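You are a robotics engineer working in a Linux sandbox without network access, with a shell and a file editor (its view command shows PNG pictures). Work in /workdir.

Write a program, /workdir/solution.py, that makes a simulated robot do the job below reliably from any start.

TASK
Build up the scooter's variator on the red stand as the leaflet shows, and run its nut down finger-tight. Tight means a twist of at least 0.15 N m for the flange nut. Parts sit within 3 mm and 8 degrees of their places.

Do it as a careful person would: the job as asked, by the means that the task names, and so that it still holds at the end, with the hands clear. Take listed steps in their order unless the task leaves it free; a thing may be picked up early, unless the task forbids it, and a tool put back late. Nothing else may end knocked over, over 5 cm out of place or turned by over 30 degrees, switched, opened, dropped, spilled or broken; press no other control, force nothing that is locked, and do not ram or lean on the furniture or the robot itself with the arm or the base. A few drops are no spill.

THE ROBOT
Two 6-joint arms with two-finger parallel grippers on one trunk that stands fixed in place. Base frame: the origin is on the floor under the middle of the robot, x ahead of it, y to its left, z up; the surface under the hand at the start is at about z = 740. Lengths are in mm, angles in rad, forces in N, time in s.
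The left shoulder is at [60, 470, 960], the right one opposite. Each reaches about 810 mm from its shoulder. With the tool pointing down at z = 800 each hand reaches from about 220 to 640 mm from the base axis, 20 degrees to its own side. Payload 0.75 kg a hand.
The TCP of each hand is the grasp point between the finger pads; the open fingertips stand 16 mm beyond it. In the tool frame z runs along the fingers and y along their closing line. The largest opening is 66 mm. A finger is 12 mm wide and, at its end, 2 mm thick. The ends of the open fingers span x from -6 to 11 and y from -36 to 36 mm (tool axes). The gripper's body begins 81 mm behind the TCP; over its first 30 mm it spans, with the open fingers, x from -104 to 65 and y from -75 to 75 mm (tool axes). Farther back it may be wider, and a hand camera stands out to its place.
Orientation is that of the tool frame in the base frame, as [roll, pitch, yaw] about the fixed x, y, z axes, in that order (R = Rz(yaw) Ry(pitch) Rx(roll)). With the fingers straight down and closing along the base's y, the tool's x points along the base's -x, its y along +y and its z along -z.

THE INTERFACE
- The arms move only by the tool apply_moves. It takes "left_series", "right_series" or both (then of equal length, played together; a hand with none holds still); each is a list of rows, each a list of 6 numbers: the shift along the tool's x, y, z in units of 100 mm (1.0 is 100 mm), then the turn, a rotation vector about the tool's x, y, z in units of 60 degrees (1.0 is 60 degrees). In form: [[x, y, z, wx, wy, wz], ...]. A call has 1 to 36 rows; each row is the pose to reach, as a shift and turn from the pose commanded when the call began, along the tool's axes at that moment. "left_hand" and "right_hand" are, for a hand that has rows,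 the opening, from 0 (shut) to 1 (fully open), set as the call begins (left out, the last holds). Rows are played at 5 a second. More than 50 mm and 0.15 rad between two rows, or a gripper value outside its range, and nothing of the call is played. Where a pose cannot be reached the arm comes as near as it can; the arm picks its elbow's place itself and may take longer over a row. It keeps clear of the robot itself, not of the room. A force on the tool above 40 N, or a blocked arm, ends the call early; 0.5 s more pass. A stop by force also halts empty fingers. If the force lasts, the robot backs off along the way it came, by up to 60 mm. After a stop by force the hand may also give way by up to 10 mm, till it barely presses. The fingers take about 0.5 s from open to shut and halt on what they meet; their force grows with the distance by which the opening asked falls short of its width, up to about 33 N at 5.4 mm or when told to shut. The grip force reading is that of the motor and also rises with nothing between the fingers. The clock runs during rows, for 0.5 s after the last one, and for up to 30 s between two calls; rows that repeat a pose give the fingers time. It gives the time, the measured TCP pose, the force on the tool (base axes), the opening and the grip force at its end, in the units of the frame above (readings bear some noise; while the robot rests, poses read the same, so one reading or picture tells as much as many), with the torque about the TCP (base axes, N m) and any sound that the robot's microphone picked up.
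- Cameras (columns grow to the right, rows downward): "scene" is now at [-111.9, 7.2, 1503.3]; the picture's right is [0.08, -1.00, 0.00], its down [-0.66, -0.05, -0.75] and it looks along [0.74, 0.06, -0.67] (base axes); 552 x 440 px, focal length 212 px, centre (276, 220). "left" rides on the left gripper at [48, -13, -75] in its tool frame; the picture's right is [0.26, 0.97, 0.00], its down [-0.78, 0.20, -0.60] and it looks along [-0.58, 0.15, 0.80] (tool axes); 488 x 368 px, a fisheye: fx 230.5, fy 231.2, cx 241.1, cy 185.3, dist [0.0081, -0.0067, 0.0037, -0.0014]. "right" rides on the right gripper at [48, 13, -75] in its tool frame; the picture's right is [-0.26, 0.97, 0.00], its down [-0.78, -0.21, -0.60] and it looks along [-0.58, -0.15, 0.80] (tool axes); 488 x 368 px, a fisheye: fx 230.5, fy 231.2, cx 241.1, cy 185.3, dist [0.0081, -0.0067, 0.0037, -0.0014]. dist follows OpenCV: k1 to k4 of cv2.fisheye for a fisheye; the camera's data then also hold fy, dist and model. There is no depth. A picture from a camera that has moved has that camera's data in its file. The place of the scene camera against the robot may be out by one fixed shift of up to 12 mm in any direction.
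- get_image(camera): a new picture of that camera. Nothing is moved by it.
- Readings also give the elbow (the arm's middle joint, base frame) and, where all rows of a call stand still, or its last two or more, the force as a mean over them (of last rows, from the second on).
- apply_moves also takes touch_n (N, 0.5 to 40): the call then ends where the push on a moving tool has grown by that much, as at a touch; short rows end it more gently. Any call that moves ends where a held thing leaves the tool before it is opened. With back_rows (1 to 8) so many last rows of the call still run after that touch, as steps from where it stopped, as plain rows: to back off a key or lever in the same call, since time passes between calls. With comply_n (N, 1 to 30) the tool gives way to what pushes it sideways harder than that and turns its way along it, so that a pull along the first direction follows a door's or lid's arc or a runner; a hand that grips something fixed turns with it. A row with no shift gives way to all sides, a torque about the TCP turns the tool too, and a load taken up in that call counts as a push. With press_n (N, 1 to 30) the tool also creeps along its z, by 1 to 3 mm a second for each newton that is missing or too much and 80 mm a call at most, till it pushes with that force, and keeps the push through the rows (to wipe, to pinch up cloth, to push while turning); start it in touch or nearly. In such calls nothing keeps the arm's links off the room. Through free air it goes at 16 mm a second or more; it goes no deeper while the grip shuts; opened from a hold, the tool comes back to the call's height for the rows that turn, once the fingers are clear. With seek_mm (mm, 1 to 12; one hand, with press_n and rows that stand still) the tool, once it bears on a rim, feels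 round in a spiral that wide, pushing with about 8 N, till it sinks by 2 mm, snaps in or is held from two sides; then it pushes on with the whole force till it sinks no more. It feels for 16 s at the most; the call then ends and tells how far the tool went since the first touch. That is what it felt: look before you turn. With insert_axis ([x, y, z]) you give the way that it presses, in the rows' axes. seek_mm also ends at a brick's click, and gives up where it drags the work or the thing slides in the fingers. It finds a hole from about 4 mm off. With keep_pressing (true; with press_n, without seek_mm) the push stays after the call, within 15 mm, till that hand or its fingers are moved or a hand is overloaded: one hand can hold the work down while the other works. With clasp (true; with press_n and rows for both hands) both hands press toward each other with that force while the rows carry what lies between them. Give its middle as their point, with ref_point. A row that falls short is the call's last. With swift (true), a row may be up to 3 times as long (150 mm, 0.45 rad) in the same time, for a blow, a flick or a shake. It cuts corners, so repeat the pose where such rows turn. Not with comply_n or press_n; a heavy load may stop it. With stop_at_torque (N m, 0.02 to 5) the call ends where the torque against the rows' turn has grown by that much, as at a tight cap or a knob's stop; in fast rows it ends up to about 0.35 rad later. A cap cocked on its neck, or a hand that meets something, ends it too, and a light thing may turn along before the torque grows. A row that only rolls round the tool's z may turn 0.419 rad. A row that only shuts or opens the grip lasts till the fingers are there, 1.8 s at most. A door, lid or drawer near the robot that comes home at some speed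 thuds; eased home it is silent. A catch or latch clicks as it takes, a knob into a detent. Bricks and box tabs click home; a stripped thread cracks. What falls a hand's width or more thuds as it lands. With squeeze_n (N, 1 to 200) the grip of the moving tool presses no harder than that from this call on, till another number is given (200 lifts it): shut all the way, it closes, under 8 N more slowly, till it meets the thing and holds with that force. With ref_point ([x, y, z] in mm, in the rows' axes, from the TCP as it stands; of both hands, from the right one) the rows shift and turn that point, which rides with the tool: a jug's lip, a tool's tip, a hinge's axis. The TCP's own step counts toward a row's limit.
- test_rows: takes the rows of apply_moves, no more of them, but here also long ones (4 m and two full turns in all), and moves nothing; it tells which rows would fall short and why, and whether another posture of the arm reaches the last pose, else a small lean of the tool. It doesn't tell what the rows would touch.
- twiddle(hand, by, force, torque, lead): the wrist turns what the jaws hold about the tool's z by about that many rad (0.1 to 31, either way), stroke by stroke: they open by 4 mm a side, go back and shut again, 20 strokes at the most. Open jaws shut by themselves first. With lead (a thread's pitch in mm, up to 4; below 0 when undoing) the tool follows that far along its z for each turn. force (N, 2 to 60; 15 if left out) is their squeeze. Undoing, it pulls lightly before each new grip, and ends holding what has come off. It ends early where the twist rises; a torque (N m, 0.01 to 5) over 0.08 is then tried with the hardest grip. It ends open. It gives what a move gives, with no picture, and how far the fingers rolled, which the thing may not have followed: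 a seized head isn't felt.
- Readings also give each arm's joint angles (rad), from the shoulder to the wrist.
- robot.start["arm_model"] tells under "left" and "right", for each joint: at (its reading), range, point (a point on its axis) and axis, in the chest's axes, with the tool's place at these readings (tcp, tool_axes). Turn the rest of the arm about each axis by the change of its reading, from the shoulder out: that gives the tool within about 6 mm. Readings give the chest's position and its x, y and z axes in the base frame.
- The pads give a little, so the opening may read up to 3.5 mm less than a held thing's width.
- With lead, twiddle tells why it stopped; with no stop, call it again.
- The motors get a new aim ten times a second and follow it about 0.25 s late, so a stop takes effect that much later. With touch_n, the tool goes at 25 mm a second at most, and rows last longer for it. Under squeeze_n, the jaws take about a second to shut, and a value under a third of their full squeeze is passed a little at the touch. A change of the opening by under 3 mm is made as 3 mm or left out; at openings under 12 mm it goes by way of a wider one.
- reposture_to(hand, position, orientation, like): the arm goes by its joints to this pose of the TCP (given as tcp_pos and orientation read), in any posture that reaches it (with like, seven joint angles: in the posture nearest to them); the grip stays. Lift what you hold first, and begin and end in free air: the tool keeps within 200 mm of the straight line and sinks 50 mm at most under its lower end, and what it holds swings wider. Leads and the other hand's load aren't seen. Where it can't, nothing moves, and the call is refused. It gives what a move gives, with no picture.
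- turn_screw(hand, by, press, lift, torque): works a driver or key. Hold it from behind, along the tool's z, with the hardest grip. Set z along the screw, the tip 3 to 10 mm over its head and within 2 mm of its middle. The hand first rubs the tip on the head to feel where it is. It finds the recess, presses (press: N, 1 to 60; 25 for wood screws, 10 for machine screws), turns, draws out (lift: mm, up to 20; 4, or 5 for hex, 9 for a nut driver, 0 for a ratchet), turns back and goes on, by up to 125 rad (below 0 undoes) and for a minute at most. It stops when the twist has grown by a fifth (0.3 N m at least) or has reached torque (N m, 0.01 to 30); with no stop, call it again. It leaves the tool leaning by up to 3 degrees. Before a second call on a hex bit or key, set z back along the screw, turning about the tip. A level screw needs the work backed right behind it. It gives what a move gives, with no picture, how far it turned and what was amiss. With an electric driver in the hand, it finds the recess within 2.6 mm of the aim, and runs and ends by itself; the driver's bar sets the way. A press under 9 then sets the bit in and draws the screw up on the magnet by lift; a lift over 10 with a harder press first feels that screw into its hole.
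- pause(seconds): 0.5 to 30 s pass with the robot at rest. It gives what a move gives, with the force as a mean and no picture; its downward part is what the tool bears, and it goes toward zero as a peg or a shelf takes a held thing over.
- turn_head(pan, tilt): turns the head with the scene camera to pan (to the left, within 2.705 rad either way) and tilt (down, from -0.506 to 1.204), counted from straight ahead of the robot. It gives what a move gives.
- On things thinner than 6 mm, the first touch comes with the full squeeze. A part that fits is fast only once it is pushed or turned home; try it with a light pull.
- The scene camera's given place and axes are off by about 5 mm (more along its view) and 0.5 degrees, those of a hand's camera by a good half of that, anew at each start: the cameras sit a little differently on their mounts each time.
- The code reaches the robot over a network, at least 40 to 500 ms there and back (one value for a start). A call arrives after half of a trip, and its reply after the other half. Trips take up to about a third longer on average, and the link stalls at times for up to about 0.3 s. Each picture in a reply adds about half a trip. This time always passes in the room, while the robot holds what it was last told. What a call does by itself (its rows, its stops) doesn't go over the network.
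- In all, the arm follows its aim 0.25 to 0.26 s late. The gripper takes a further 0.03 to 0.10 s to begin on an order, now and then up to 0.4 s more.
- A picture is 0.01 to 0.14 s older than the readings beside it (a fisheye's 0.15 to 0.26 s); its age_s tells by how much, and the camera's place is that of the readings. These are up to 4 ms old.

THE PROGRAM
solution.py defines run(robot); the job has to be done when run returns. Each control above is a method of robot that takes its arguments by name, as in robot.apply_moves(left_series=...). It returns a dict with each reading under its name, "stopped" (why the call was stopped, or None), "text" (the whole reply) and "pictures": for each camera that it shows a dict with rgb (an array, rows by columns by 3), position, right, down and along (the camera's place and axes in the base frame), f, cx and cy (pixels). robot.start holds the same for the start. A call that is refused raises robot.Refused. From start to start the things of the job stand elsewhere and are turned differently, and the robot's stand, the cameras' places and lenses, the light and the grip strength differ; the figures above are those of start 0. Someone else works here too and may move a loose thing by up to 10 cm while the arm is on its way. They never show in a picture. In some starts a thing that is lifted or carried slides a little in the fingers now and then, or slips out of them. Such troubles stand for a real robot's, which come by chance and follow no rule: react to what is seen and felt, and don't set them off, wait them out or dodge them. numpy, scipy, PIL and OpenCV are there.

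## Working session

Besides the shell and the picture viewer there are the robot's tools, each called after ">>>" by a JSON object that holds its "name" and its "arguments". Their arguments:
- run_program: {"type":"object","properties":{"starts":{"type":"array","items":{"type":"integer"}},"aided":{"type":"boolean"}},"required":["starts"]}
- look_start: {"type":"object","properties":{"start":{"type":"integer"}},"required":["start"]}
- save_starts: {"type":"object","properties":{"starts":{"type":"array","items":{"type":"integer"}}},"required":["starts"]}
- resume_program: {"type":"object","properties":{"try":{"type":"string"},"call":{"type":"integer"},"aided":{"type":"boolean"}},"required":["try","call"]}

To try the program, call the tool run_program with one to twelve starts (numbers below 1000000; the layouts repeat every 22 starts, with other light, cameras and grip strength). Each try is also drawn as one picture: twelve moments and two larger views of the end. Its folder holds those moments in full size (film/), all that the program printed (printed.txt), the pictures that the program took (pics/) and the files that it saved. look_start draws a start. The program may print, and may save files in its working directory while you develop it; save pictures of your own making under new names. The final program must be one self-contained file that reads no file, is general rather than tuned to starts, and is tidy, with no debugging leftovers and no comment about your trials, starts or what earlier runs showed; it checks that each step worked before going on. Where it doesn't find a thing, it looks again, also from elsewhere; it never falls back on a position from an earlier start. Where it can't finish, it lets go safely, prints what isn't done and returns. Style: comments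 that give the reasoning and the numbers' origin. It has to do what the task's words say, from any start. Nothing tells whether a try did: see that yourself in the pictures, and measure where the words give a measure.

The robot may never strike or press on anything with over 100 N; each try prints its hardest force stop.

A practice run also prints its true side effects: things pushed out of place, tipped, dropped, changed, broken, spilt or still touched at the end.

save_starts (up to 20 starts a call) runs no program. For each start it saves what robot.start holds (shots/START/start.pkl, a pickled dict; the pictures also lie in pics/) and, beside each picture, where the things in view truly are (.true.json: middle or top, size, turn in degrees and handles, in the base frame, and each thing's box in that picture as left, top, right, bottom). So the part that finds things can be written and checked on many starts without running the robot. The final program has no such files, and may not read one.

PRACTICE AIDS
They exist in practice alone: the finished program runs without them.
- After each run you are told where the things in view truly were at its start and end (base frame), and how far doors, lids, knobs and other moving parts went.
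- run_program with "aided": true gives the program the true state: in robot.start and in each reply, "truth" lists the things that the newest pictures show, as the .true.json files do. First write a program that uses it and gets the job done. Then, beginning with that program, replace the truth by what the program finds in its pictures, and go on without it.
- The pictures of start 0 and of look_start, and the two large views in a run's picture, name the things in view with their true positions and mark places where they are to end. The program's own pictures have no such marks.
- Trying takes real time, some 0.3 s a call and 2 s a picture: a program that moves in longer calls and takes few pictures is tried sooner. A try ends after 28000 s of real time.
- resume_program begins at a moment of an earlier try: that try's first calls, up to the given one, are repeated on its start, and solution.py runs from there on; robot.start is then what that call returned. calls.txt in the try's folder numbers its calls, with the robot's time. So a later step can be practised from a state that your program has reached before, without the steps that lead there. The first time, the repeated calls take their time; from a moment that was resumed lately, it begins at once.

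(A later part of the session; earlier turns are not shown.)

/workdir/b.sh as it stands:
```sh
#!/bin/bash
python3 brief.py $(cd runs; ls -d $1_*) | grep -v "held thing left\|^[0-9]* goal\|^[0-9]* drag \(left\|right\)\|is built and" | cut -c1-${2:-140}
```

```bash
cd /workdir && cat src/k_steps.py
```

```text
STEPS = {"boss": 1, "roller": 6, "plate": 1, "slide": 3, "nut": 1}  # as on the leaflet
COVERS = {"plate": "roller", "slide": "plate", "nut": "slide"}  # what each step builds upon
# The least score of a fit that shows a part in its seat; the bare pulley's edges give up to 0.35.
SURE = {"boss": 0.42, "roller": 0.34, "plate": 0.52, "slide": 0.34}
# Where a part is tried in turn (tool x and y, mm). The camera judges x worst, along its view.
SEARCH = (0, 0), (0, 0), (1.8, 0), (-1.8, 0), (0, 1.6), (0, -1.6), (3.5, 0), (-3.5, 0)
SKIRT = STAND.points[np.linalg.norm(STAND.points[:, :2], axis=1) > 61][::3]  # foot and rim


class Fitter(Worker):
    """Builds the variator."""

    home = None  # the stand's pose as it was found
    goal = None  # the place chosen for it to be worked at
    checked = None  # the kind of part last seen to be all in place
    tight = False

    # ------------------------------------------------------------ moving the stand

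    def track_of(self, start, goal):
        """The points that the stand's skirt passes on the straight way between two places."""
        ways = np.linspace(start, goal, 14) - self.bench.stand[:2, 3]
        return np.concatenate([carry(shift(*way) @ self.bench.stand, SKIRT) for way in ways])

    def board_room(self, start, goal):
        gaps = ndimage.distance_transform_edt(self.bench.heights == TABLE) * CELL
        return np.percentile(gaps[cells(self.track_of(start, goal))], 0.3)

    def working_place(self):
        """Where both arms reach all round the stud with the hand upright, clear of the boards.

        The slides go in farthest out and have to be upright, so their side is favoured.
        """
        side = np.sign(sum(part.p[1] for part in self.candidates("slide")))
        places = [np.array([x, y], float) for x in (335, 345, 355, 365) for y in range(-30, 31, 6)]
        return min(places, key=lambda p: abs(p[0] - 338) / 10 + abs(p[1] - 18 * side) / 5
                   - min(self.board_room(p, p), 10))

    def beside(self, near, far, room):
        """The place at or beside a near one from which the way to a far one clears the boards."""
        return min((near + (0, aside) for aside in range(-96, 97, 8)),
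                   key=lambda p: abs(p[1] - near[1]) - 10 * min(self.board_room(far, p), room))

    def haul(self, arm, end, pace, lift):
        """Move the tool and the stand straight to end, pace mm a row and aiming lift mm high."""
        start = arm.tool
        way = gap(end, start)
        length, along = norm(way[:3]), unit(way[:3])
        # The stand takes some 13 N to slide. The arm gives under that, most of all round its
        # shoulder, so the aim runs ahead by a lead that is corrected after each leg.
        outward = unit((start[:3, 3] - SHOULDER[arm.hand]) * [1, 1, 0])
        lead, last = 22 * along - 14 * (along @ outward) * outward + lift * UP, start
        for gone in [*np.arange(15, length - 10, 6 * pace), length]:
            due = nudge(start, way * gone / length)
            arm.follow(arm.line(pose(lead) @ due, last, spacing=pace), free=False)
            behind = (due - arm.tool)[:3, 3] * [1, 1, 0]
            print("  drag behind", behind, arm.reply[arm.hand + "_wrist_force"], "%.0f" % norm(arm.reply[arm.hand + "_wrist_force"]), D6(gap(arm.tool, due)))  #D
            if arm.reply["stopped"] or norm(behind) > 22 or arm.width < 7:  # blocked, or lost
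                break
            lead, last = lead + 0.7 * behind, pose(lead) @ due
        arm.command_known = False  # anchoring the command anew takes the strain off the arm
        self.bench.stand = pose((arm.tool - start)[:3, 3] * [1, 1, 0]) @ self.bench.stand
        self.let_go(arm, max(arm.width, 30), 60)

    def stud_grasp(self, goal):
        """An arm and a grasp low on the stud that hold for the whole way to goal."""
        # The boss, and then the plate's hub, cover the lower part of the stud.
        higher = 25 if self.bench.seats("plate") else 14 if self.bench.seats("boss") else 0
        here, solids = self.bench.stand @ shift(z=higher), self.bench.solids()
        move = shift(*(goal - here[:2, 3]) * 1.15)
        best = np.inf, None, None
        for cost, arm, grasp in self.planner.picks(here, grasps("stand")):
            T = here @ grasp.T
            # Pulled across the pads the round stud creeps out, so a pad's face should push it.
            across = norm(np.cross(T[:3, 1], unit(move[:3, 3])))
            cost += posture_cost(arm, move @ T, 30) + 100 * across ** 2
            if cost < best[0]:
                cost += room_cost(self.bench.clearance(T, 28, solids) - 1)
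                best = min(best, (cost, arm, T), key=lambda option: option[0])
        return best[1:]

    def drag(self, goal):
        """Slide the stand by its bare stud, in a straight line to goal."""
        arm, T = self.stud_grasp(goal)
        if arm is None:
            raise Trouble("the stand is out of reach")
        print("drag", arm.hand, goal, "lean %.0f" % lean(T))  #D
        G = inv(self.bench.stand) @ T
        self.travel(arm, T @ shift(z=-55), 28)
        seen = self.sight(arm.look(), 2 * DEG)
        if seen is None:
            return
        T = seen @ G
        for back in 25, 0:
            arm.glide(T @ shift(z=-back), spacing=6)
            arm.settle(T @ shift(z=-back), 1.5)
        arm.grip(0)
        if 7 < arm.width < 14:  # the stud is 12 mm thick
            self.haul(arm, shift(*(goal - seen[:2, 3])) @ arm.tool, 6, 2)
        else:
            self.let_go(arm, 30, 60)

    def push(self, goal):
        """Push the stand to goal by the pulley's rim, so that nothing built in is touched."""
        here = self.bench.stand[:2, 3]
        along, solids = unit(goal - here), self.bench.solids()

        def astride(centre, swing, tilt):
            """The open fingertips, 66 mm apart, meet the rim 52 mm behind the centre."""
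            return (shift(*centre, TABLE + 32) @ rz(heading(along) + swing * DEG) @ shift(x=-52)
                    @ ry(-tilt * DEG) @ DOWN @ pose(-TIPS[0]))

        # Near the robot the hand has to be steep. Far out it leans, which keeps the arm from full
        # stretch, where its joints' friction adds most to the force that is read.
        options = []
        for arm, swing, first, last in itertools.product(self.arms, (0, -15, 15), range(5, 46, 5),
                                                         (25, 35, 45)):
            start, end = astride(here - 10 * along, swing, first), astride(goal, swing, last)
            stretch = norm(carry(end, (0, 0, -WRIST)) - SHOULDER[arm.hand])
            cost = (posture_cost(arm, start, 45) + posture_cost(arm, shift(*20 * along) @ end, 30)
                    + abs(swing) + abs(first - 25) + last / 4 + max(stretch - 490, 0) / 3)
            if cost < np.inf:
                cost += room_cost(self.bench.clearance(start, 66, solids))
            options.append((cost, arm, start, end))
        cost, arm, start, end = min(options, key=lambda option: option[0])
        if cost == np.inf:
            raise Trouble("the stand is out of reach")
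        print("push", arm.hand, here, goal, "cost %.0f lean %.0f %.0f" % (cost, lean(start), lean(end)))  #D
        self.travel(arm, shift(z=45) @ start, 66)
        arm.glide(start, spacing=6)
        # Aimed level, the giving arm would bear down on the stand and come near the 40 N stop.
        self.haul(arm, end, 2.5, 14)

    def seek_stand(self, view):
        """The best fit of a stand that may have gone some way and turned."""
        known, screens = self.bench.stand, self.fitted_solids()
        fit = sight_stand(view, known, screens, 10 * DEG)
        if fit.agree > 0.75:
            return fit
        fits = [sight_stand(view, known @ rz(a * DEG), screens, 10 * DEG)
                for a in (-32, -16, 16, 32)]
        anew = discover_stand(Colours(view))
        if anew:
            T = max((anew.T @ rz(k * PI / 3) for k in range(6)), key=lambda T:
                    likeness(view, MARKS, [T], 0.8)[0] - 0.15 * norm(gap(T, known)[3:]))
            fits.append(sight_stand(view, T, screens, 2 * DEG))
        return max([fit] + fits, key=lambda fit: fit.agree)

    def relocate_stand(self):
        """Find the stand again after it has moved. False if it does not show."""
        self.stay += 1
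        middle = carry(self.bench.stand, 45 * UP)
        for distance in 175, 260, 330:
            for arm in sorted(self.arms, key=lambda arm: norm(arm.tool[:3, 3] - middle)):
                view = self.view_of(arm, middle, distance, off=8)
                if view is None:
                    continue
                fit = self.seek_stand(view)
                known, self.bench.stand = self.bench.stand, fit.T
                if fit.agree > 0.55 and self.sight(view) is not None:
                    self.recalibrate()
                    return True
                self.bench.stand = known
        return False

    def bring_stand_near(self):
        """No hand reaches down upright over the stand where it is put, so slide it nearer."""
        if self.goal is None:
            self.home, self.goal = self.bench.stand, self.working_place()
        for _ in range(8):
            # Once parts are in, a little creeping under the pushes is let pass.
            if self.bench.from_stud(np.r_[self.goal, 0]) < (25 if self.bench.fitted else 11):
                return
            here = self.bench.stand[:2, 3]
            stop = self.goal if here[0] < self.goal[0] + 25 else self.beside(self.goal, here, 15)
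            track = self.track_of(here, stop)
            blocking = [part for part in self.bench.parts
                        if part.failures < 3 and self.bench.from_stud(part.p) > RIM
                        and part.solid[0].distance(carry(inv(part.T), track)).min() < 10]
            print("goal", self.goal, stop, "blocking", [(p.kind, p.p.round()) for p in blocking])  #D
            for part in blocking:
                self.clear_away(part, [self.goal, stop])
            if not blocking:
                self.drag(stop)
                if not self.relocate_stand():
                    raise Trouble("the red stand was lost from sight")
        raise Trouble("the stand could not be brought within reach")

    def put_stand_back(self):
        """The task lets things end 5 cm out of place; the stand is brought to within 3 cm."""
        home = self.home[:2, 3]
        # The boards are loose and may have been nudged, so they are mapped anew.
        self.bench.chart([Colours(view) for view in self.sweep_bench()])
        for _ in range(8):
            here = self.bench.stand[:2, 3]
            if norm(home - here) < 30:
                return
            stop = here if self.board_room(here, home) > 15 else self.beside(here, home, 22)
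            print("room", self.board_room(here, home), self.board_room(stop, home))  #D
            self.push(stop if norm(stop - here) > 10 else home - 12 * unit(home - here))
            if not self.relocate_stand():
                raise Trouble("the red stand was lost from sight")
        raise Trouble("the stand does not slide back")

    # ------------------------------------------------------------ looking at the work

    def stand_in(self, view):
        """The stand's pose as a hand close over it sees it; what is hidden is taken as known."""
        bench, behind = self.bench, copy.copy(view)
        behind.screens = view.screens + self.fitted_solids()
        prior = spread((2, 2, 1), (0.3, 0.3, 0.6))
        fit = fit_edges([behind], STAND, bench.stand, prior, (5, 4, 3, 2, 2))
        if fit.agree < 0.8:  # it may have caught on the wrong one of the pulley's many rings
            found = sweep(behind, STAND, bench.stand, 2.5 * DEG)[0]
            starts = [pose(view.on_level(view.pixel(found[:3, 3]), TABLE), bench.stand[:3, :3])]
            starts += [pose(aside) @ bench.stand for aside in ring(3.5, 0, 6)]
            other = max((fit_edges([behind], STAND, T, spread((3, 3, 1), (0.3, 0.3, 2)))
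                         for T in starts), key=lambda fit: fit.agree)
            fit = other if other.agree > fit.agree + 0.1 else fit
        print("  stand in", view.index, view.arm.hand, "%.2f" % fit.agree, fit.count, D6(gap(fit.T, bench.stand)))  #D
        dev_mark(view, "stand", fit.T)  #D
        if fit.agree < 0.4 and fit.count > 40:
            raise Trouble("the stand is no longer where it was")
        # The stand creeps when it is pushed. The first 1.5 mm may as well be the arm's own error.
        d = gap(fit.T, bench.stand) * [1, 1, 0, 0, 0, 1]
        crept = 1 - 1.5 / max(norm(d[:2]), 1.5) if fit.agree > 0.7 else 0
        bench.stand = nudge(bench.stand, d * max(0.5 * min(fit.count / 400, 1), crept))
        return fit.T

    def work_picture(self, view):
        """A picture of the stand, placed by the stand itself so that the arm's errors drop out."""
        seen = self.stand_in(view)
        view, move = copy.copy(view), self.bench.stand @ inv(seen)
        view.T, view.screens = move @ view.T, [(shape, move @ T) for shape, T in view.screens]
        return Colours(view), self.bench.stand

    def measure(self, kind, seat, pictures):
        """The fit of a part at its seat, and its pose in the stand's frame."""
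        others = [(STAND, np.eye(4))] + [(SHAPES[other], T) for other, T in self.bench.fitted
                                         if T is not seat]
        placed = []
        for colours, stand in pictures:
            placed.append(colours.among([]))
            view = placed[-1].view
            view.T = inv(stand) @ view.T
            view.screens = [(shape, inv(stand) @ T) for shape, T in view.screens] + others
        fits = []
        # A wide search may catch on the edges beside a part, so it has to be clearly better.
        for prior, spans, doubt in ((spread(1.2, 4), (3, 3, 2, 2), 0),
                                    (spread(2.5, 6), (6, 5, 4, 3, 3, 2, 2), 0.03)):
            fit = fit_edges([colours.view for colours in placed], SHAPES[kind], seat, prior, spans)
            each = [refit(colours, kind, fit.T, spread(0.5, 1), (2, 2)) for colours in placed]
            fit.score = np.average([one.score for one in each],
                                   weights=[one.count + 1 for one in each]) - doubt
            fits.append(fit)
        fit = max(fits, key=lambda fit: fit.score)
        for colours, one in zip(placed, each):  #D
            dev_mark(colours.view, kind, fit.T, "seat %.2f" % one.score)  #D
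        return fit

    def sits_well(self, kind, seat, fit):
        """The task allows 3 mm and 8 degrees; the plate must also leave room for the slides."""
        off = gap(inv(seat) @ fit.T, np.eye(4))
        angles = off[3:5] if kind in ("boss", "roller", "nut") else off[3:]
        print("  seat", kind, "%.2f %.2f %d" % (fit.score, fit.agree, fit.count), P6(fit.T), D6(off))  #D
        return (fit.score > SURE[kind] and np.abs(off[:3]).max() < 2.8
                and norm(angles) < (2 if kind == "plate" else 6.5) * DEG)

    def inspect(self, arm, kind, seats):
        """Check some seats from two sides, or from four when in doubt. True if all is well.

        A part that does not sit well is listed as loose again, so that it is built in anew.
        """
        bench, pictures = self.bench, []
        middle = np.mean([seat[:3, 3] for seat in seats], 0)
        for tilt, swings in (22, (-55, 45)), (0, (-130, 110)):  # slanting views tell the height
            for swing in swings:
                target = carry(bench.stand, middle)
                view = self.view_of(arm, target, 145, lean=tilt, swing=swing, off=8)
                if view is not None:
                    pictures.append(self.work_picture(view))
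            fits = [(seat, self.measure(kind, seat, pictures)) for seat in seats if pictures]
            wrong = [(seat, fit) for seat, fit in fits if not self.sits_well(kind, seat, fit)]
            if not wrong:
                self.checked = kind if len(seats) == STEPS[kind] else None
                return True
        self.checked = None
        for seat, fit in wrong:
            print(f"a {kind} does not sit well")
            bench.fitted = [item for item in bench.fitted if item[1] is not seat]
            if fit.score > SURE[kind]:
                bench.parts.append(Part(COLOUR[kind], bench.stand @ fit.T, kind))
        note_small_parts([colours for colours, _ in pictures], bench)
        return False

    # ------------------------------------------------------------ building in

    def aim(self, arm, kind, grasp, seat):
        """The tool's pose with the held part in its seat, from one picture of both."""
        place = self.stand_in(self.check_hold(arm, kind, grasp)) @ seat
        T = place @ grasp.T
        if kind == "nut" and lean(T) < 8:  # the wrist turns it, so the hand has to be upright
            T = pose(place[:3, 3]) @ upright(-T[:3, 2]) @ pose(-place[:3, 3]) @ T
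        if arm.joints(T, -0.05) is None or lean(T) > LEAN[kind] + 8:
            raise Trouble(f"the {kind} has turned in the fingers")
        return T

    def height(self, arm, T):
        return (arm.tool - T)[2, 3]

    def check_down(self, arm, kind, T, mm):
        print("  down", D6(gap(arm.tool, T)), arm.reply[arm.hand + "_wrist_force"])  #D
        if abs(self.height(arm, T)) > mm:
            raise Trouble(f"the {kind} does not come to rest at the height of its seat")

    def attempts(self, arm, kind, grasp, seat, top):
        """Lower a part at the opening that it meets at this height over its seat, again and again.

        Yields the tool's pose with the part in its seat. If the caller finds that the part has
        not gone in, it is lifted, measured anew and tried a little aside.
        """
        for aside in [(x, y) for x, y in SEARCH if kind != "roller" or x == 0]:
            T = self.aim(arm, kind, grasp, seat) @ shift(*aside)
            arm.glide(shift(z=top + 4) @ T, spacing=3)
            arm.settle(shift(z=top + 4) @ T, 0.9)
            print("  feel", aside, "over", D6(gap(arm.tool, T)), "top %.1f" % top)  #D
            yield T
            arm.glide(shift(z=top + 10) @ T)
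        raise Trouble(f"the {kind} does not go in")

    def lower(self, arm, T, z):
        """Bear down towards z over T. Returns how high over T the hand comes to rest."""
        arm.glide(shift(z=z) @ T, spacing=2.5, free=False)
        print("  then", D6(gap(arm.tool, T)), "aim %.1f" % z, arm.reply[arm.hand + "_wrist_force"])  #D
        return self.height(arm, T)

    def thread_on(self, arm, kind, grasp, seat, coax=None):
        """Get a part at least 4.5 mm down over the tip of the stud."""
        top = STUD_TOP + foot(SHAPES[kind], seat) - seat[2, 3]
        for T in self.attempts(arm, kind, grasp, seat, top):
            if self.lower(arm, T, top - 8) > top - 6 and coax:
                coax()
                print("  coaxed", (arm.tool - T)[:3, 3])  #D
            if self.height(arm, T) < top - 4.5:
                return T

    def fit_boss(self, arm, grasp, seat):
        T = self.thread_on(arm, "boss", grasp, seat)
        # The fingertips stay over the pulley's hub (40 mm high); the boss slides the rest.
        tips = carry(T, TIPS)[:, 2].mean() - TABLE
        arm.glide(shift(z=max(44 - tips, 3)) @ T, spacing=5, free=False)
        self.check_down(arm, "boss", T, 20)

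    def fit_roller(self, arm, grasp, seat):
        # Its underside meets the top of the channel's walls 7 mm over the seat.
        for T in self.attempts(arm, "roller", grasp, seat, 7):
            # The fingertips, too thick for the channel, stop on its walls.
            enough = max(5.2, TABLE + WALLS - carry(T, TIPS)[:, 2].min() + 2)
            if self.lower(arm, T, enough - 3.5) < enough:
                return

    def fit_plate(self, arm, grasp, seat):
        T = self.thread_on(arm, "plate", grasp, seat)
        arm.glide(shift(z=10) @ T, spacing=4, free=False)
        # More of the stand shows from here, to turn the notches onto the ribs by.
        T = self.aim(arm, "plate", grasp, seat)
        arm.glide(shift(z=5) @ T, spacing=3, free=False)
        arm.glide(T, spacing=3, free=False)
        self.check_down(arm, "plate", T, 8)

    def fit_slide(self, arm, grasp, seat):
        # Its lower end meets the top of the rib 9 mm over the seat.
        for T in self.attempts(arm, "slide", grasp, seat, 9):
            if self.lower(arm, T, 1) > 3:
                arm.press(6, 6)
            if self.height(arm, T) < 4.5:
                arm.press(10, 10)
            # The plate tips by some 4 mm under the push, so a slide that only stands on the edge
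            # of its notch gets to about 3 mm over the seat, and one that is home to well below.
            if self.height(arm, T) < 1.2:
                return self.check_down(arm, "slide", T, 9)

    def fit_nut(self, arm, grasp, seat):
        def twirl():
            """Turned to and fro under a light push, the nut finds the stud's plain tip."""
            first = -1.4 * np.sign(arm.read[5])
            for angle in first, -first:
                arm.roll(angle, 0.1, press_n=4, stop_at_torque=0.2)

        self.thread_on(arm, "nut", grasp, seat, twirl)
        arm.roll(2 * PI, 0.1, press_n=4, stop_at_torque=0.2)

    def build_in(self, kind):
        """Fetch a part, put it into a free seat, let go and look whether it sits well."""
        arm, grasp = self.fetch(kind)
        seat = self.planner.seating(arm, kind, grasp, self.bench.solids())[1]
        self.travel(arm, shift(z=ENTRY[kind]) @ self.bench.stand @ seat @ grasp.T)
        fit = {"boss": self.fit_boss, "roller": self.fit_roller, "plate": self.fit_plate,
               "slide": self.fit_slide, "nut": self.fit_nut}[kind]
        fit(arm, grasp, seat)
        self.bench.fitted.append((kind, seat))
        if kind == "nut":
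            return
        arm.held = None
        arm.grip(grasp.width + (5 if kind == "roller" else 8))
        arm.withdraw(shift(z=40) @ arm.tool @ shift(z=-10))
        self.inspect(arm, kind, [seat])

    # ------------------------------------------------------------ running the nut down

    def nut_in(self, arm, height):
        """The nut's pose as the open hand round it sees it, and its height: the old, if unclear."""
        view = arm.look()
        stand, colours = self.stand_in(view), Colours(view)
        flats = heading((inv(stand) @ view.tool)[:, 0])
        fit = max((refit(colours, "nut", stand @ shift(z=z) @ rz(flats + angle * DEG),
                         spread((0.4, 0.4, 3), (1, 1, 10)))
                   for z in range(73, 86, 3) for angle in (-20, 0, 20)), key=lambda fit: fit.score)
        T = inv(stand) @ fit.T
        print("  nut %.2f" % fit.score, P6(T))  #D
        dev_mark(view, "nut", fit.T)  #D
        height = T[2, 3] if fit.score > 0.5 else height
        return pose(carry(stand, height * UP)) @ rz(heading(fit.T[:, 0])), height

    def grip_nut(self, arm, nut, aside):
        """Shut the fingers on two flats, the tips 1.5 mm over the flange, the wrist wound back."""
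        holds = [nut @ rz(k * PI / 3) @ DOWN @ shift(-aside, 0, -13.2) for k in range(6)]
        holds = [T for T in holds if arm.joints(T, 0.05) is not None]
        if not holds:
            raise Trouble("the nut is out of reach")
        T = min(holds, key=lambda T: arm.joints(T)[5])
        arm.follow([arm.joints(T)])
        arm.settle(T)
        arm.grip(0)
        if arm.width < 14:  # the bare stud is 12 mm thick
            self.bench.fitted.pop()
            raise Trouble("the nut is not on the stud")

    def run_nut_down(self):
        """Stroke by stroke of the wrist, 1.25 mm a turn, till it has twice stopped on the twist."""
        top = self.bench.stand @ shift(z=95)
        arm = min(self.arms, key=lambda arm: norm((arm.tool - top)[:3, 3]))
        arm.held, stops, stopped, height = None, 0, False, 80
        if norm((arm.tool - top)[:2, 3]) > 8:
            for above in 25, 0:
                self.travel(arm, shift(z=above) @ pose(top[:3, 3]) @ DOWN, 44)
        for _ in range(20):
            arm.grip(34)
            nut, height = self.nut_in(arm, height)
            # The nut's middle is 79 mm up where the thread takes it, and 72 mm on the hub.
            stops += stopped and height < 75.5
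            if stops == 2:
                self.tight = True
                return self.let_go(arm, 40, 70)
            if stopped:  # a slow short stroke asks for more; past 0.5 rad the pads would jump
                self.grip_nut(arm, nut, 2)
                arm.roll(0.4, 0.02, stop_at_torque=0.28)
            else:
                self.grip_nut(arm, nut, 0)
                push = {"press_n": 4} if height > 78.5 else {}  # till the thread has it
                arm.roll(2 * PI, 0.1, stop_at_torque=0.18, **push)
            stopped = "torque" in (arm.reply["stopped"] or "")
            print("  stroke", "q5 %.2f" % arm.read[5], "w %.1f" % arm.width, arm.reply[arm.hand + "_torque"], stopped)  #D
            if stopped and height > 77:  # it binds far from home: ease it, never force it
                arm.roll(-1.5, 0.1)
                stopped = False
        raise Trouble("the nut does not get tight")

    # ------------------------------------------------------------ the whole job

    def rise(self):
        """Lift the hands straight out of whatever they are at."""
        for arm in self.arms:
            if not arm.held and arm.width < 30:
                arm.grip(arm.width + 6)
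            arm.withdraw(arm.at(self.raised(arm, arm.q, TABLE + 150)))

    def circle_stand(self):
        """Pictures of the stand from all round."""
        views = [self.view_of(arm, carry(self.bench.stand, 30 * UP), 200, swing=swing, off=12)
                 for arm in self.arms for swing in (-60, 60)]
        return [view for view in views if view]

    def recover(self):
        """After a mishap nothing is taken as known: empty the hands and look at all again."""
        self.checked = None
        self.rise()
        if not self.relocate_stand():
            print("the red stand does not show clearly; something may be lying on it")
        for arm in self.arms:
            if arm.held:
                self.lay(arm)
        close = self.circle_stand()
        self.take_stock(self.sweep_bench(), close)

    def left(self):
        return [kind for kind, count in STEPS.items() if len(self.bench.seats(kind)) < count]

    def take_a_step(self):
        """Build in the next part, unless something else has to come first."""
        bench, kind = self.bench, self.left()[0]
        for part in bench.parts:
            if part.colour == "grey" and bench.at_stand(part) and part.failures < 3:
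                return self.clear_away(part, [])
        # Each part was checked as it went in, but a later one may have jogged it.
        below = COVERS.get(kind, self.checked)
        if below != self.checked:
            return self.inspect(self.nearer_arm(bench.stand[:3, 3]), below, bench.seats(below))
        self.bring_stand_near()
        self.build_in(kind)
        dev_save(self, "%s%d" % (kind, len(bench.seats(kind)))) if kind != "nut" else None  #D

    def assemble(self):
        """Go through the steps, recovering from each mishap, till the nut is tight."""
        upset = False
        for _ in range(60):
            self.mind_the_time()
            try:
                if upset:
                    self.recover()
                upset = False
                if not self.left():
                    return self.run_nut_down()
                self.take_a_step()
            except TimeoutError:
                raise
            except Exception as trouble:
                print(trouble)
                isinstance(trouble, Trouble) or __import__("traceback").print_exc()  #D
                upset = True
        raise Trouble("too much has gone wrong")

    def stand_back(self):
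        self.rise()
        for arm in self.arms:
            if arm.held:
                self.lay(arm)
            self.park(arm)


def run(robot):
    robot = Counter(robot)  #D
    fitter = Fitter(robot)
    try:
        fitter.get_to_know()
        dev_save(fitter, "survey")  #D
        fitter.assemble()
        print("the variator is built and its nut is tight")
        fitter.put_stand_back()
        print("the stand is back in its place")
    except Exception as error:
        __import__("traceback").print_exc()  #D
        print(f"stopping: {error}")
        undone = fitter.left() + ["tightening the nut"] * (not fitter.tight)
        print("not done: " + ", ".join(undone + ["putting the stand back"] * (fitter.stay > 0)))
    try:
        fitter.stand_back()
    except Exception as error:
        print(f"the hands could not be drawn back: {error}")
    dev_dump()  #D
```

```bash
cd /workdir && cat src/j_job.py
```

```text
# ---------------------------------------------------------------- the job

PATIENCE = 3600  # s; the job takes about 1200 s when nothing goes wrong


class Worker:
    """Moves the arms about the bench and keeps the picture of the bench up to date."""

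    def __init__(self, robot):
        self.robot = robot
        self.arms = [Arm(robot, hand) for hand in HANDS]
        self.bench = Bench()
        self.planner = Planner(self.bench, self.arms)
        self.sightings, self.stay, self.sweeps = [], 0, 0
        self.carried = None  # the part last taken, with its grasp

    def mind_the_time(self):
        if max(arm.reply["t"] for arm in self.arms) > PATIENCE:
            raise TimeoutError("too much has gone wrong")

    # ------------------------------------------------------------ getting about

    def raised(self, arm, q, z):
        """The posture with the tool at least at height z, drawn in where the reach demands."""
        T = arm.at(q)
        inward = unit((SHOULDER[arm.hand] - T[:3, 3]) * [1, 1, 0])
        for back in range(0, 200, 4):
            higher = arm.joints(pose(inward * back + UP * max(z - T[2, 3], 0)) @ T, -0.07)
            if higher is not None:
                return higher
        return q

    def route(self, arm, goal, opening):
        """Up, across by the joints and down again, as low as leaves 14 mm of room."""
        solids, opening = self.bench.solids(), max(opening, arm.width)

        def room(q):
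            return self.bench.clearance(arm.at(q), opening, solids, arm.held)

        def between(a, b):
            n = int(np.abs((b - a) * [28, 28, 20, 10, 10, 7.5]).max()) + 1  # about 20 mm apart
            return [a + (b - a) * (i + 1) / n for i in range(n)]

        ends = arm.tool[2, 3], arm.at(goal)[2, 3]
        tight = min(room(arm.q), room(goal)) - 1
        best = (-np.inf, None)
        for z in [min(ends)] + list(np.arange(max(ends), max(max(ends), 960) + 1, 20)):
            a, b = self.raised(arm, arm.q, z), self.raised(arm, goal, z)
            lifts, across = between(arm.q, a) + between(b, goal), between(a, b)
            spare = min(min(map(room, across)) - 14, min(map(room, lifts)) - min(tight, 5))
            if spare > best[0]:
                best = spare, [a, b, goal]
            if spare >= 0:
                break
        return best[1]

    def travel(self, arm, T, opening=None):
        """Go to a pose clear of everything, the other hand making way."""
        goal = arm.joints(T)
        if goal is None:
            raise Trouble("a pose is out of reach")
        for other in self.arms:
            if other is not arm and norm((other.tool - T)[:2, 3]) < 380:
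                self.park(other)
        for _ in range(3):
            if not arm.follow(self.route(arm, goal, opening or 0), opening=opening):
                arm.glide(shift(z=20) @ arm.tool)
            elif norm((arm.tool - T)[:3, 3]) < 25:
                print("   arrived", D6(gap(arm.tool, T))) if norm((arm.tool - T)[:3, 3]) > 6 else None  #D
                return
            print("   short", D6(gap(arm.tool, T)), arm.read, goal)  #D
        raise Trouble("the arm does not get to where it was sent")

    def park(self, arm):
        home = shift(300, arm.side * 440, 960) @ DOWN
        if norm((arm.tool - home)[:3, 3]) > 40:
            arm.follow(self.route(arm, arm.joints(home), 0))

    def viewpoint(self, arm, p, distance, lean=10, swing=0, off=15):
        """A free pose from which p shows ahead of the fingers, off degrees from the tool's axis."""
        sight = turn(unit(np.cross(UP, -arm.mount[:3, 3])) * off * DEG)[:3, 2]
        outward = heading(p - SHOULDER[arm.hand])
        solids = self.bench.solids()
        options = itertools.product((0, 30, 70), range(0, 60, 10), (0, 25, -25, 60, -60))
        for farther, more, aside in sorted(options, key=lambda o: o[0] + o[1] + abs(o[2]) / 2):
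            T = rz(outward + (swing + aside) * DEG) @ ry(-(lean + more) * DEG) @ DOWN
            T = pose(p - carry(T, arm.mount[:3, 3] + (distance + farther) * sight)) @ T
            if arm.joints(T, 0.05) is None or self.bench.clearance(T, 66, solids, arm.held) <= 12:
                continue
            eye = carry(T, arm.mount[:3, 3])
            sightline = eye + np.outer(np.linspace(0, 1 - 25 / distance, 30), p - eye)
            if self.bench.stand is None or self.bench.from_stud(p) < RIM \
                    or self.bench.room(sightline, np.zeros(30), self.bench.assembly()) > 8:
                return T
        return None

    def view_of(self, arm, p, distance, **options):
        T = self.viewpoint(arm, p, distance, **options)
        if T is None:
            return None
        self.travel(arm, T, opening=None if arm.held else 66)
        return arm.look()

    # ------------------------------------------------------------ the stand and the calibration

    def fitted_solids(self):
        return self.bench.assembly()[1:]

    def sight(self, view, search=0.0):
        """The stand's pose as this picture shows it, or None; it also serves the calibration."""
        fit = sight_stand(view, self.bench.stand, self.fitted_solids(), search)
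        print("  stand in", view.index, view.arm.hand, "%.2f" % fit.agree, fit.count, D6(gap(fit.T, self.bench.stand)))  #D
        dev_mark(view, "stand", fit.T)  #D
        if fit.agree < 0.55 or fit.count < 120:
            return None
        self.sightings.append(Sighting(view, fit, self.stay))
        return fit.T

    def recalibrate(self):
        self.bench.stand = calibrate(self.arms, self.sightings[:16] + self.sightings[16:][-16:])

    def sweep_bench(self):
        """Pictures of all the bench that the arms can reach, each time from other places."""
        views, n = [], self.sweeps
        self.sweeps += 1
        for arm in self.arms:
            for x, y in (290, 370), (450, 400), (600, 340), (610, 110), (440, 150), (300, 110):
                p = np.array([x + 30 * np.sin(2 * n), arm.side * (y + 40 * np.sin(n)), TABLE])
                views.append(self.view_of(arm, p, 250, lean=5, swing=25 * np.sin(4 * n), off=8))
            self.park(arm)
        return [view for view in views if view]

    def find_stand(self, views):
        """Find the stand, and calibrate both arms on it."""
        fits = [(discover_stand(Colours(view)), view) for view in views]
        fits = [(fit.agree * min(fit.count / 700, 1), fit.T) for fit, _ in fits if fit]
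        print("discover", [(round(s, 2), P6(T)) for s, T in fits])  #D
        if not fits or max(score for score, _ in fits) < 0.4:
            return False
        T = max(fits, key=lambda item: item[0])[1]
        self.bench.stand = shift(T[0, 3], T[1, 3], TABLE) @ rz(heading(T[:, 0]))
        # Views that differ in lean and roll tell the wrist's offsets apart. The first arm looks
        # once more at the end, which shows if someone has moved the stand meanwhile.
        ways = list(itertools.product(self.arms, ((0, 75), (35, 0), (0, -75))))
        close = [self.view_of(arm, carry(self.bench.stand, 45 * UP), 190, lean=lean, swing=swing,
                              off=5) for arm, (lean, swing) in ways + [(self.arms[0], (15, -30))]]
        close = self.close_views = [view for view in close if view]
        self.sightings.clear()
        seen = [(view, self.sight(view, 10 * DEG)) for view in close]
        seen = [(view, T) for view, T in seen if T is not None]
        if {view.arm for view, _ in seen} != set(self.arms):
            return False
        marks = [sum(likeness(view, MARKS, [T @ rz(k * PI / 3)], 0.8)[0] for view, T in seen)
                 for k in range(6)]
        print("marks", np.array(marks))  #D
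        for sighting in self.sightings:
            sighting.seen = sighting.seen @ rz(np.argmax(marks) * PI / 3)
        self.recalibrate()
        # Pictures of a stand at rest now agree to about 1 mm, or 3 mm if taken from afar.
        apart = max(self.bench.from_stud((view.place().T @ sighting.seen)[:3, 3])
                    for (view, _), sighting in zip(seen, self.sightings))
        print("  apart %.1f" % apart)  #D
        if apart > 4 and self.sweeps < 3:
            return False
        # With the cameras placed better, the fits are made anew, and in the wide views too.
        self.sightings.clear()
        for view in close + views:
            if norm(view.eye - self.bench.stand[:3, 3]) < 340:
                T = self.sight(view.place(), 3 * DEG)
                if T is not None and self.bench.from_stud(T[:3, 3]) > 6:
                    self.sightings.pop()
        self.recalibrate()
        return True

    # ------------------------------------------------------------ the loose parts

    def take_stock(self, wide, close):
        """List what lies about, from wide views of the bench and close views of the stand."""
        pictures = [Colours(view.place()) for view in wide + close]
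        if not self.bench.fixtures:
            self.bench.find_leaflet(pictures)
        self.bench.chart(pictures)
        for kind in "plate", "boss":
            if not self.bench.seats(kind) and not self.candidates(kind):
                note_steel_part(pictures, self.bench, kind, pictures[len(wide):])
        note_small_parts(pictures, self.bench)
        for colours in pictures:
            forget_missing(colours, self.bench)
        print([(p.kind or p.colour, p.p.round().tolist()) for p in self.bench.parts])  #D

    def get_to_know(self):
        for _ in range(4):
            views = self.sweep_bench()
            for arm in self.arms:
                arm.find_fingers([view for view in views if view.arm is arm])
            if self.find_stand([view.place() for view in views]):
                return self.take_stock(views, self.close_views)
        raise Trouble("the red stand was not found")

    def nearer_arm(self, p):
        return min(self.arms, key=lambda arm: norm((p - SHOULDER[arm.hand])[:2]))

    def examine(self, part):
        """Tell from close by what a part is and how it lies. False if it is not there."""
        self.mind_the_time()
        bench, grey = self.bench, part.colour == "grey"
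        kinds = [part.kind] if grey else [kind for kind in COLOUR if COLOUR[kind] == part.colour]
        arm, size = self.nearer_arm(part.p), SHAPES[kinds[0]].radius
        strayed = bench.at_stand(part)
        around, pictures, fits = [], [], []
        for swing in 0, 65, -65:
            view = self.view_of(arm, part.p, 125 + size, swing=swing)
            if view is None:
                continue
            around.append(Colours(view))
            colours = around[-1].among(bench.assembly())
            spots = [view.on_level(view.pixel(p), part.p[2])
                     for p, _, _ in patches(colours, bench, part.colour, part)]
            spots = [p for p in spots if norm(p - part.p) < size + 14]
            if grey and strayed or colours.dazzled(part.p):  # there it makes no patch of its own
                spots.append(part.p)
            if not spots:
                if pictures or strayed:
                    continue
                break
            pictures.append(colours)
            found = recognise(colours, kinds, min(spots, key=lambda p: norm(p - part.p)), bench)
            fits += distinct(found + ([track(colours, part.kind, part.T)] if part.kind else []), 4)
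            if len(pictures) > 1:
                fits = [cross_check(pictures, fit) for fit in fits]
            fits = distinct(fits, 4)
            print("  examine", view.index, [(f.kind, "%.2f" % f.score, P6(f.T)) for f in fits[:2]])  #D
            dev_mark(view, fits[0].kind, fits[0].T, "%.2f" % fits[0].score)  #D
            lead = fits[0].score - max([fit.score for fit in fits[1:]] + [0])
            # Steel mirrors, and near a board's edge the height is open: both need two pictures.
            plain = not grey and not strayed and len(bench.floors(part.p, size + 3)) == 1
            if (fits[0].score > 0.45 and lead > 0.04 if len(pictures) > 1 else
                    fits[0].score > 0.6 and lead > 0.1 and plain):
                break
        bench.parts.remove(part)
        fit = fits[0] if fits else None
        if fit and any(norm((fit.T - T)[:3, 3]) < 5 for _, T in bench.assembly()):
            fit = None  # that one is built in already
        # A coloured thing that keeps showing badly is still there, so the best guess has to do.
        if fit and fit.score > (0.25 if grey or part.failures < 2 else 0.08):
            part.kind, part.T = fit.kind, resting(pictures[-1].view, fit, bench)
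            # The same thing may have been listed twice, from two sides.
            bench.parts = [other for other in bench.parts if other.colour != part.colour
                           or norm((other.p - part.p)[:2]) > 11] + [part]
        elif grey:
            bench.decoys.append(part.p)
        elif fit and part.failures < 2:
            part.kind, part.failures = None, part.failures + 1
            bench.parts.append(part)
        for colours in around:
            forget_missing(colours, bench)
        note_small_parts(around[-1:], bench)
        return part in bench.parts and part.kind is not None

    def check_hold(self, arm, kind, grasp):
        """Measure how the part sits in the fingers now. Returns the picture that showed it."""
        view = arm.look()
        view.held = None
        colours, shape, expected = Colours(view.place()), SHAPES[kind], view.tool @ inv(grasp.T)
        # Faces that lie flat on the pads leave a part free only to slide and to swing between them.
        prior = spread((2.5, 0.8, 2.5), 10 if grasp.rough else (0.8, 10, 0.8), view.tool)

        def best(starts):
            return max((refit(colours, kind, T, prior, (5, 4, 3, 3, 2, 2)) for T in starts),
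                       key=lambda fit: fit.score)

        fit = best([expected, sweep(view, shape, expected, 0.05, 1.5)[0]])
        if fit.score < 0.45:  # it may have slid along the pads, or swung between them
            moves = [shift(x, 0, z) @ pose(PAD) @ ry(angle * DEG) @ pose(-PAD)
                     for x in (-4, 0, 4) for z in (0, 5) for angle in (-20, 0, 20)]
            slid = best([view.tool @ move @ inv(grasp.T) for move in moves])
            fit = slid if slid.score > fit.score + 0.1 else fit
        print("  hold", view.index, "w %.1f" % arm.width, "%.2f %.2f %d" % (fit.score, fit.agree, fit.count), D6(gap(inv(view.tool) @ fit.T, inv(grasp.T))))  #D
        dev_mark(view, kind, fit.T, "hold %.2f" % fit.score)  #D
        grasp.seen = fit.score > 0.3
        if grasp.seen:
            grasp.T = inv(fit.T) @ view.tool
        arm.held = view.held = shape, inv(grasp.T)
        return view.place()

    def take(self, part, arm, grasp, opening):
        """Pick a part up. False if it was no longer where it had been seen, or did not come."""
        lift = max(ENTRY[part.kind] * (self.bench.from_stud(part.p) < RIM), 30)
        self.travel(arm, part.T @ grasp.T @ shift(z=-30), opening)
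        colours = Colours(arm.look()).among(self.bench.assembly())
        fit = track(colours, part.kind, part.T)
        print("  pre-grasp", colours.view.index, "%.2f" % fit.score, D6(gap(fit.T, part.T)))  #D
        dev_mark(colours.view, part.kind, fit.T, "pre %.2f" % fit.score)  #D
        if fit.score > 0.3:
            part.T = fit.T
        elif part.failures < 2:  # a part that stays put but shows badly is taken all the same
            return False
        T = part.T @ grasp.T
        for back in 14, 0:
            arm.glide(T @ shift(z=-back), spacing=5)
            arm.settle(T @ shift(z=-back))
        print("  at grasp", D6(gap(inv(T) @ arm.tool, np.eye(4))))  #D
        # Closing draws the part to the middle, but leaves it as it lay in the other directions.
        off = inv(T) @ arm.tool
        grasp.T = grasp.T @ shift(off[0, 3], 0, off[2, 3])
        arm.grip(0)
        if grasp.holds(arm.width):
            arm.glide(shift(z=lift) @ T, spacing=6)
            if grasp.holds(arm.width):
                self.bench.parts.remove(part)
                self.carried = part, grasp
                self.check_hold(arm, part.kind, grasp)
                return True
            if arm.width > 4:
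                arm.glide(shift(z=3) @ T, spacing=6, free=False)
        print(f"the {part.kind} is not in the fingers as planned")
        part.misses.append(T)
        self.let_go(arm, max(opening, arm.width + 6))
        return False

    def let_go(self, arm, opening, away=30):
        arm.held = None
        arm.grip(opening)
        arm.withdraw(arm.tool @ shift(z=-away))

    def lay(self, arm, keep_clear=()):
        """Set the held part down on the mat, as near to the way it goes in as can be."""
        part, grasp = self.carried
        spots, solids = self.planner.spots(arm, part, keep_clear), self.bench.solids()
        T = self.planner.laying(arm, part, grasp, spots, solids)[1]
        if not spots:
            raise Trouble(f"there is no place to put the {part.kind}")
        if T is None:  # it sits askew in the fingers, and has to settle as it will
            T = pose(spots[0]) @ DOWN @ inv(grasp.T)
            T = shift(z=max(foot(SHAPES[part.kind], T) + TABLE - T[2, 3], 17)) @ T
        self.planner.shunned.append(T[:2, 3])  # till the place has proved good
        self.travel(arm, shift(z=22) @ T @ grasp.T)
        self.check_hold(arm, part.kind, grasp)
        arm.glide(shift(z=3) @ T @ grasp.T, spacing=5)
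        arm.press(2, 7)
        part.T, part.laid = arm.tool @ inv(grasp.T), part.laid + 1
        part.failures, part.misses = 0, []
        if part.p[2] - foot(SHAPES[part.kind], part.T) > TABLE + 12:
            raise Trouble(f"the {part.kind} does not get down to the mat")
        self.planner.shunned.pop()
        print("  laid", P6(part.T), "foot %.1f" % (part.p[2] - foot(SHAPES[part.kind], part.T)), "lean %.0f" % lean(arm.tool))  #D
        self.let_go(arm, arm.width + 10)
        self.bench.parts.append(part)

    def clear_away(self, part, keep_clear):
        """Move a part that is in the way to a free place."""
        if part in self.bench.parts and self.examine(part):
            plan = self.planner.plan(part, False, keep_clear)
            if plan and self.take(part, *plan[:3]):
                self.lay(plan[0], keep_clear)
            else:
                part.failures += 1

    def candidates(self, kind):
        found = [part for part in self.bench.parts
                 if part.kind == kind or part.kind is None and part.colour == COLOUR[kind]]
        return sorted(found, key=lambda part: (part.failures, self.bench.from_stud(part.p) > RIM,
                                               -part.laid, part.kind is None, part.p[0]))

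    def fetch(self, kind):
        """Get a part into a hand, held so that it can be built in. Returns arm and grasp."""
        for _ in range(16):
            if not self.candidates(kind):
                raise Trouble(f"no {kind} is in sight")
            part = self.candidates(kind)[0]
            if not self.examine(part) or part.kind != kind:
                continue
            plan = self.planner.plan(part)
            if plan and self.take(part, *plan[:3]):
                arm, grasp, _, direct = plan
                cost = self.planner.seating(arm, kind, grasp, self.bench.solids())[0]
                if direct and cost < np.inf and (grasp.seen or part.laid > 2):
                    return arm, grasp
                self.lay(arm)
                continue
            part.failures += 1
            if plan is None and part.failures > 3:
                break
            if plan is None and part.failures > 1:  # its neighbours may leave the fingers no room
                for other in [other for other in self.bench.parts if other is not part]:
                    if norm(other.p - part.p) < other.solid[0].radius + part.solid[0].radius + 25:
                        self.clear_away(other, [part.p[:2]])
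        raise Trouble(f"the {kind} could not be picked up")
```

```bash
cd /workdir && ls runs | tail -20; cat replay.py | head -80; ./b.sh 049
```

```text
043_start238
044_start238
045_start238
046_start244
046_start246
046_start251
046_start255
046_start259
046_start261
046_start262
047_start246
048_start246
049_start264
049_start265
049_start267
049_start269
049_start270
049_start271
049_start272
049_start274
exec(open('/workdir/dev.py').read())
class FakeArm:
    def __init__(s,hand): s.hand=hand; s.mat=None; s.side=1 if hand=='left' else -1
    at=Arm.at
def load(run,name='views.pkl',final=True):
    D=pickle.load(open(f'/workdir/runs/{run}/{name}','rb'))
    arms={h:FakeArm(h) for h in HANDS}; V=[]
    _VIEWS.clear()
    for d in D:
        a=arms[d['hand']]; a.offset=d['offset'].copy(); a.flange=d.get('flange',np.zeros(2)); a.mount=d['mount']; a.told_mount=d['told']; a.width=d['width']
        a.held=(SHAPES[d['held'][0]],d['held'][1]) if d['held'] else None
        v=HandView(d['pic'],a,d['read']); v.marks=d['marks']; v.T0=d['T']; v.truth=d.get('truth'); v.call=d.get('call'); V.append(v)
    return arms,V
def show_masks(c):
    im=(c.view.rgb*0.5).astype(np.uint8)
    for k,col in ('yellow',(255,255,0)),('green',(0,255,0)),('grey',(255,255,255)),('red',(255,0,0)): im[c.masks[k]]=col
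    return im
def marks(v,scale=2,box=None,gain=1.0):
    return overlay(v,[((STAND if k=='stand' else SHAPES[k]),v.T@T) for k,T,_ in v.marks],scale,box,gain)
def gallery(V,idx=None,r=55,scale=3,cols=6,out='/tmp/m.png',plain=False,gain=1.0,skip=('stand',)):
    ims=[];lab=[]
    for v in V:
        if idx is not None and v.index not in idx: continue
        m=[x for x in v.marks if x[0] not in skip]
        if not m: continue
        c=v.pixel((v.T@m[0][1])[:3,3])
        if plain: ims.append(overlay(v,[],scale,(c,r),gain)); lab.append(v.index)
        ims.append(marks(v,scale,(c,r),gain)); lab.append('%d %s'%(v.index,m[0][2]))
    if out: save(ims,cols=cols,labels=lab,out=out)
    return ims,lab
===== 049_start264 289
12 apart 0.3
89 hold 46 w 14.0 0.71 0.76 49 (-1.4 -0.9 2.8 | -0.0 -19.9 0.2)
194 feel (0, 0) over (0.5 0.5 12.2 | 0.1 0.1 -0.1) top 9.0
217 feel (0, 0) over (0.9 0.2 13.9 | 0.0 -0.2 0.4) top 9.0
223 feel (1.8, 0) over (-0.5 -0.2 13.8 | -0.1 -0.0 -0.1) top 9.0
276 room 24.0 24.0
277 push right [335.   13.2] [447.7  49.1] cost 23 lean 20 45
288 the stand is back in its place
plans b3 r14 r16 r20 r14 r36 r48 p5 s2 s4 s9 n2
===== 049_start265 336
12 apart 1.0
313 room 15.0 27.0
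314 push right [334.5  20.1] [334.5  36.1] cost 9 lean 25 25
319 room 27.0 27.0
320 push left [337.4  36.7] [519.9  42.4] cost 31 lean 15 45
335 the stand is back in its place
plans b99 b1 r100 r10 r10 r14 r13 r87 r14 r81 r28 p6 s2 s176 s110 s5 s6 n4
===== 049_start267 355
12 apart 0.3
61 the boss is not in the fingers as planned
65 a pose is out of reach
72 pre-grasp 50 0.39 (1.6 3.8 -0.5 | 0.3 0.4 -0.5)
150 hold 87 w 18.8 0.65 0.86 64 (0.7 0.0 -1.2 | 0.2 8.8 0.1)
212 left arm stopped: stopped in row 1 (left hand): the force on the tool passed its limit at 40 N (the readings are from after the stop); t
213 hold 115 w 21.2 0.25 0.39 92 (-0.5 -0.8 0.2 | -0.1 -4.0 0.2)
214 hold 116 w 21.2 0.00 0.12 92 (-0.5 -0.8 0.5 | -0.0 0.1 -0.2)
340 room 18.0 18.0
341 push left [333.9  15.3] [481.8  28.1] cost 33 lean 15 45
354 the stand is back in its place
plans b227 b94 b110 b110 b1 r12 r17 r37 r13 r95 r12 r40 p6 s197 s92 s2 s205 s110 s3 s30 n1
===== 049_start269 310
12 apart 0.3
40 drag behind [20.2 14.1 -0. ] [-2.4, 2.2, -0.5] 3 (-20.2 -14.1 0.5 | 0.1 -0.1 -0.1)
289 room 24.0 24.0
290 push left [336.1  18.1] [565.8  51.2] cost 43 lean 15 45
309 the stand is back in its place
plans b1 r95 r10 r15 r13 r26 r30 r101 r28 p4 s4 s5 s20 s7 n2
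===== 049_start270 324
12 apart 0.4
42 no boss is in sight
176 right arm stopped: stopped in row 5 (right hand): the force on the tool passed its limit at 40 N (the readings are from after the stop);
177 short (154.0 -102.5 -14.0 | -16.0 0.7 -28.7) [ 0.7  1.   0.6 -0.1  1.6 -0.4] [ 1.   0.7  1.2  0.1  1.1 -0.7]
311 room 36.0 36.0
312 push right [335.9  13.9] [451.4  40.2] cost 30 lean 15 45
323 the stand is back in its place
plans b1 r24 r11 r16 r27 r101 r18 r101 r14 p19 s2 s196 s97 s5 s8 n71 n1
===== 049_start271 355
12 apart 0.5
62 the boss is not in the fingers as planned
63 no boss is in sight
76 a part has slipped out of the left hand
334 room 12.36931687685298 23.430749027719962
335 push left [330.2  15.3] [330.2  -0.7] cost 10 lean 25 25
340 room 19.209372712298546 19.209372712298546
341 push left [332.6   1.2] [457.8 -74.3] cost 21 lean 20 45
354 the stand is back in its place
plans s183 b1 b9 b10 r12 r13 r80 r13 r18 r81 r15 r29 p6 s108 s2 s11 s91 s7 n1
===== 049_start272 339
12 apart 0.7
39 hold 22 w 19.1 0.54 0.66 93 (-3.0 0.2 -2.2 | -8.0 -0.8 14.1)
98 seat roller 0.42 0.53 159 [28.7 16.8 41.7 | z -0.50 0.87 0.03 yaw -150.6] (0.2 0.8 0.2 | -1.5 -0.6 -0.0)
128 feel (0, 0) over (0.1 -0.4 11.2 | -0.0 -0.0 -0.0) top 7.0
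190 feel (0, 0) over (0.7 -0.6 33.3 | -0.3 -0.1 -0.3) top 30.5
246 examine 115 [('slide', '0.38', '[538.4 380.2 759.6 | z -0.88 -0.01 -0.48 yaw -86.2]'), ('slide', '0.37', '[539.3 381.5 757.6 | z -0.88 0
247 examine 116 [('slide', '0.34', '[539.9 381.0 756.8 | z -0.88 -0.00 -0.48 yaw -85.5]'), ('slide', '0.33', '[539.0 384.2 752.2 | z 0.72 -0
248 examine 117 [('slide', '0.30', '[539.0 383.0 750.7 | z 0.07 0.06 1.00 yaw 120.8]'), ('slide', '0.29', '[539.0 384.2 752.1 | z 0.72 -0.17
250 pre-grasp 118 0.28 (1.8 -2.2 -0.4 | 2.8 1.2 -2.9)
318 room 36.0 36.0
319 push left [336.2  16.2] [577.7  45.1] cost 46 lean 15 45
338 the stand is back in its place
plans s174R b6 r15 r17 r24 r22 r17 r29 p93 p1 s5 s93 s4 s63 s83 s6 n1
===== 049_start274 336
12 apart 0.5
102 forgetting nut [ 443.1 -323.3  754.9] in view 50
121 feel (0, 0) over (0.6 0.3 11.5 | 0.1 -0.0 -0.2) top 7.0
219 feel (0, 0) over (0.2 -0.2 13.4 | -0.2 -0.3 0.1) top 9.0
236 hold 110 w 18.5 0.20 0.25 85 (-2.4 -3.9 -1.7 | -0.3 4.9 -1.4)
237 hold 111 w 18.5 0.24 0.28 99 (-0.4 0.5 -1.0 | -9.8 -2.2 5.5)
270 no nut is in sight
303 stand in 155 right 0.86 216 (-1.1 -4.3 1.2 | 0.2 0.3 -1.5)
310 stand in 157 right 0.46 219 (-1.0 -10.2 -1.2 | -0.0 -0.0 0.9)
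314 stand in 158 right 0.62 204 (-0.8 -6.9 -1.0 | -0.2 0.0 -0.3)
318 stand in 159 right 0.91 204 (-1.1 -4.5 0.9 | 0.1 0.3 -3.1)
321 room 13.820999999999998 15.0
322 push left [330.3  10. ] [478.7   4.2] cost 32 lean 15 45
335 the stand is back in its place
plans b1 r17 r13 r14 r121 r13 r22 r143 r21 p5 s3 s5 s228R s106 s5 n2
```

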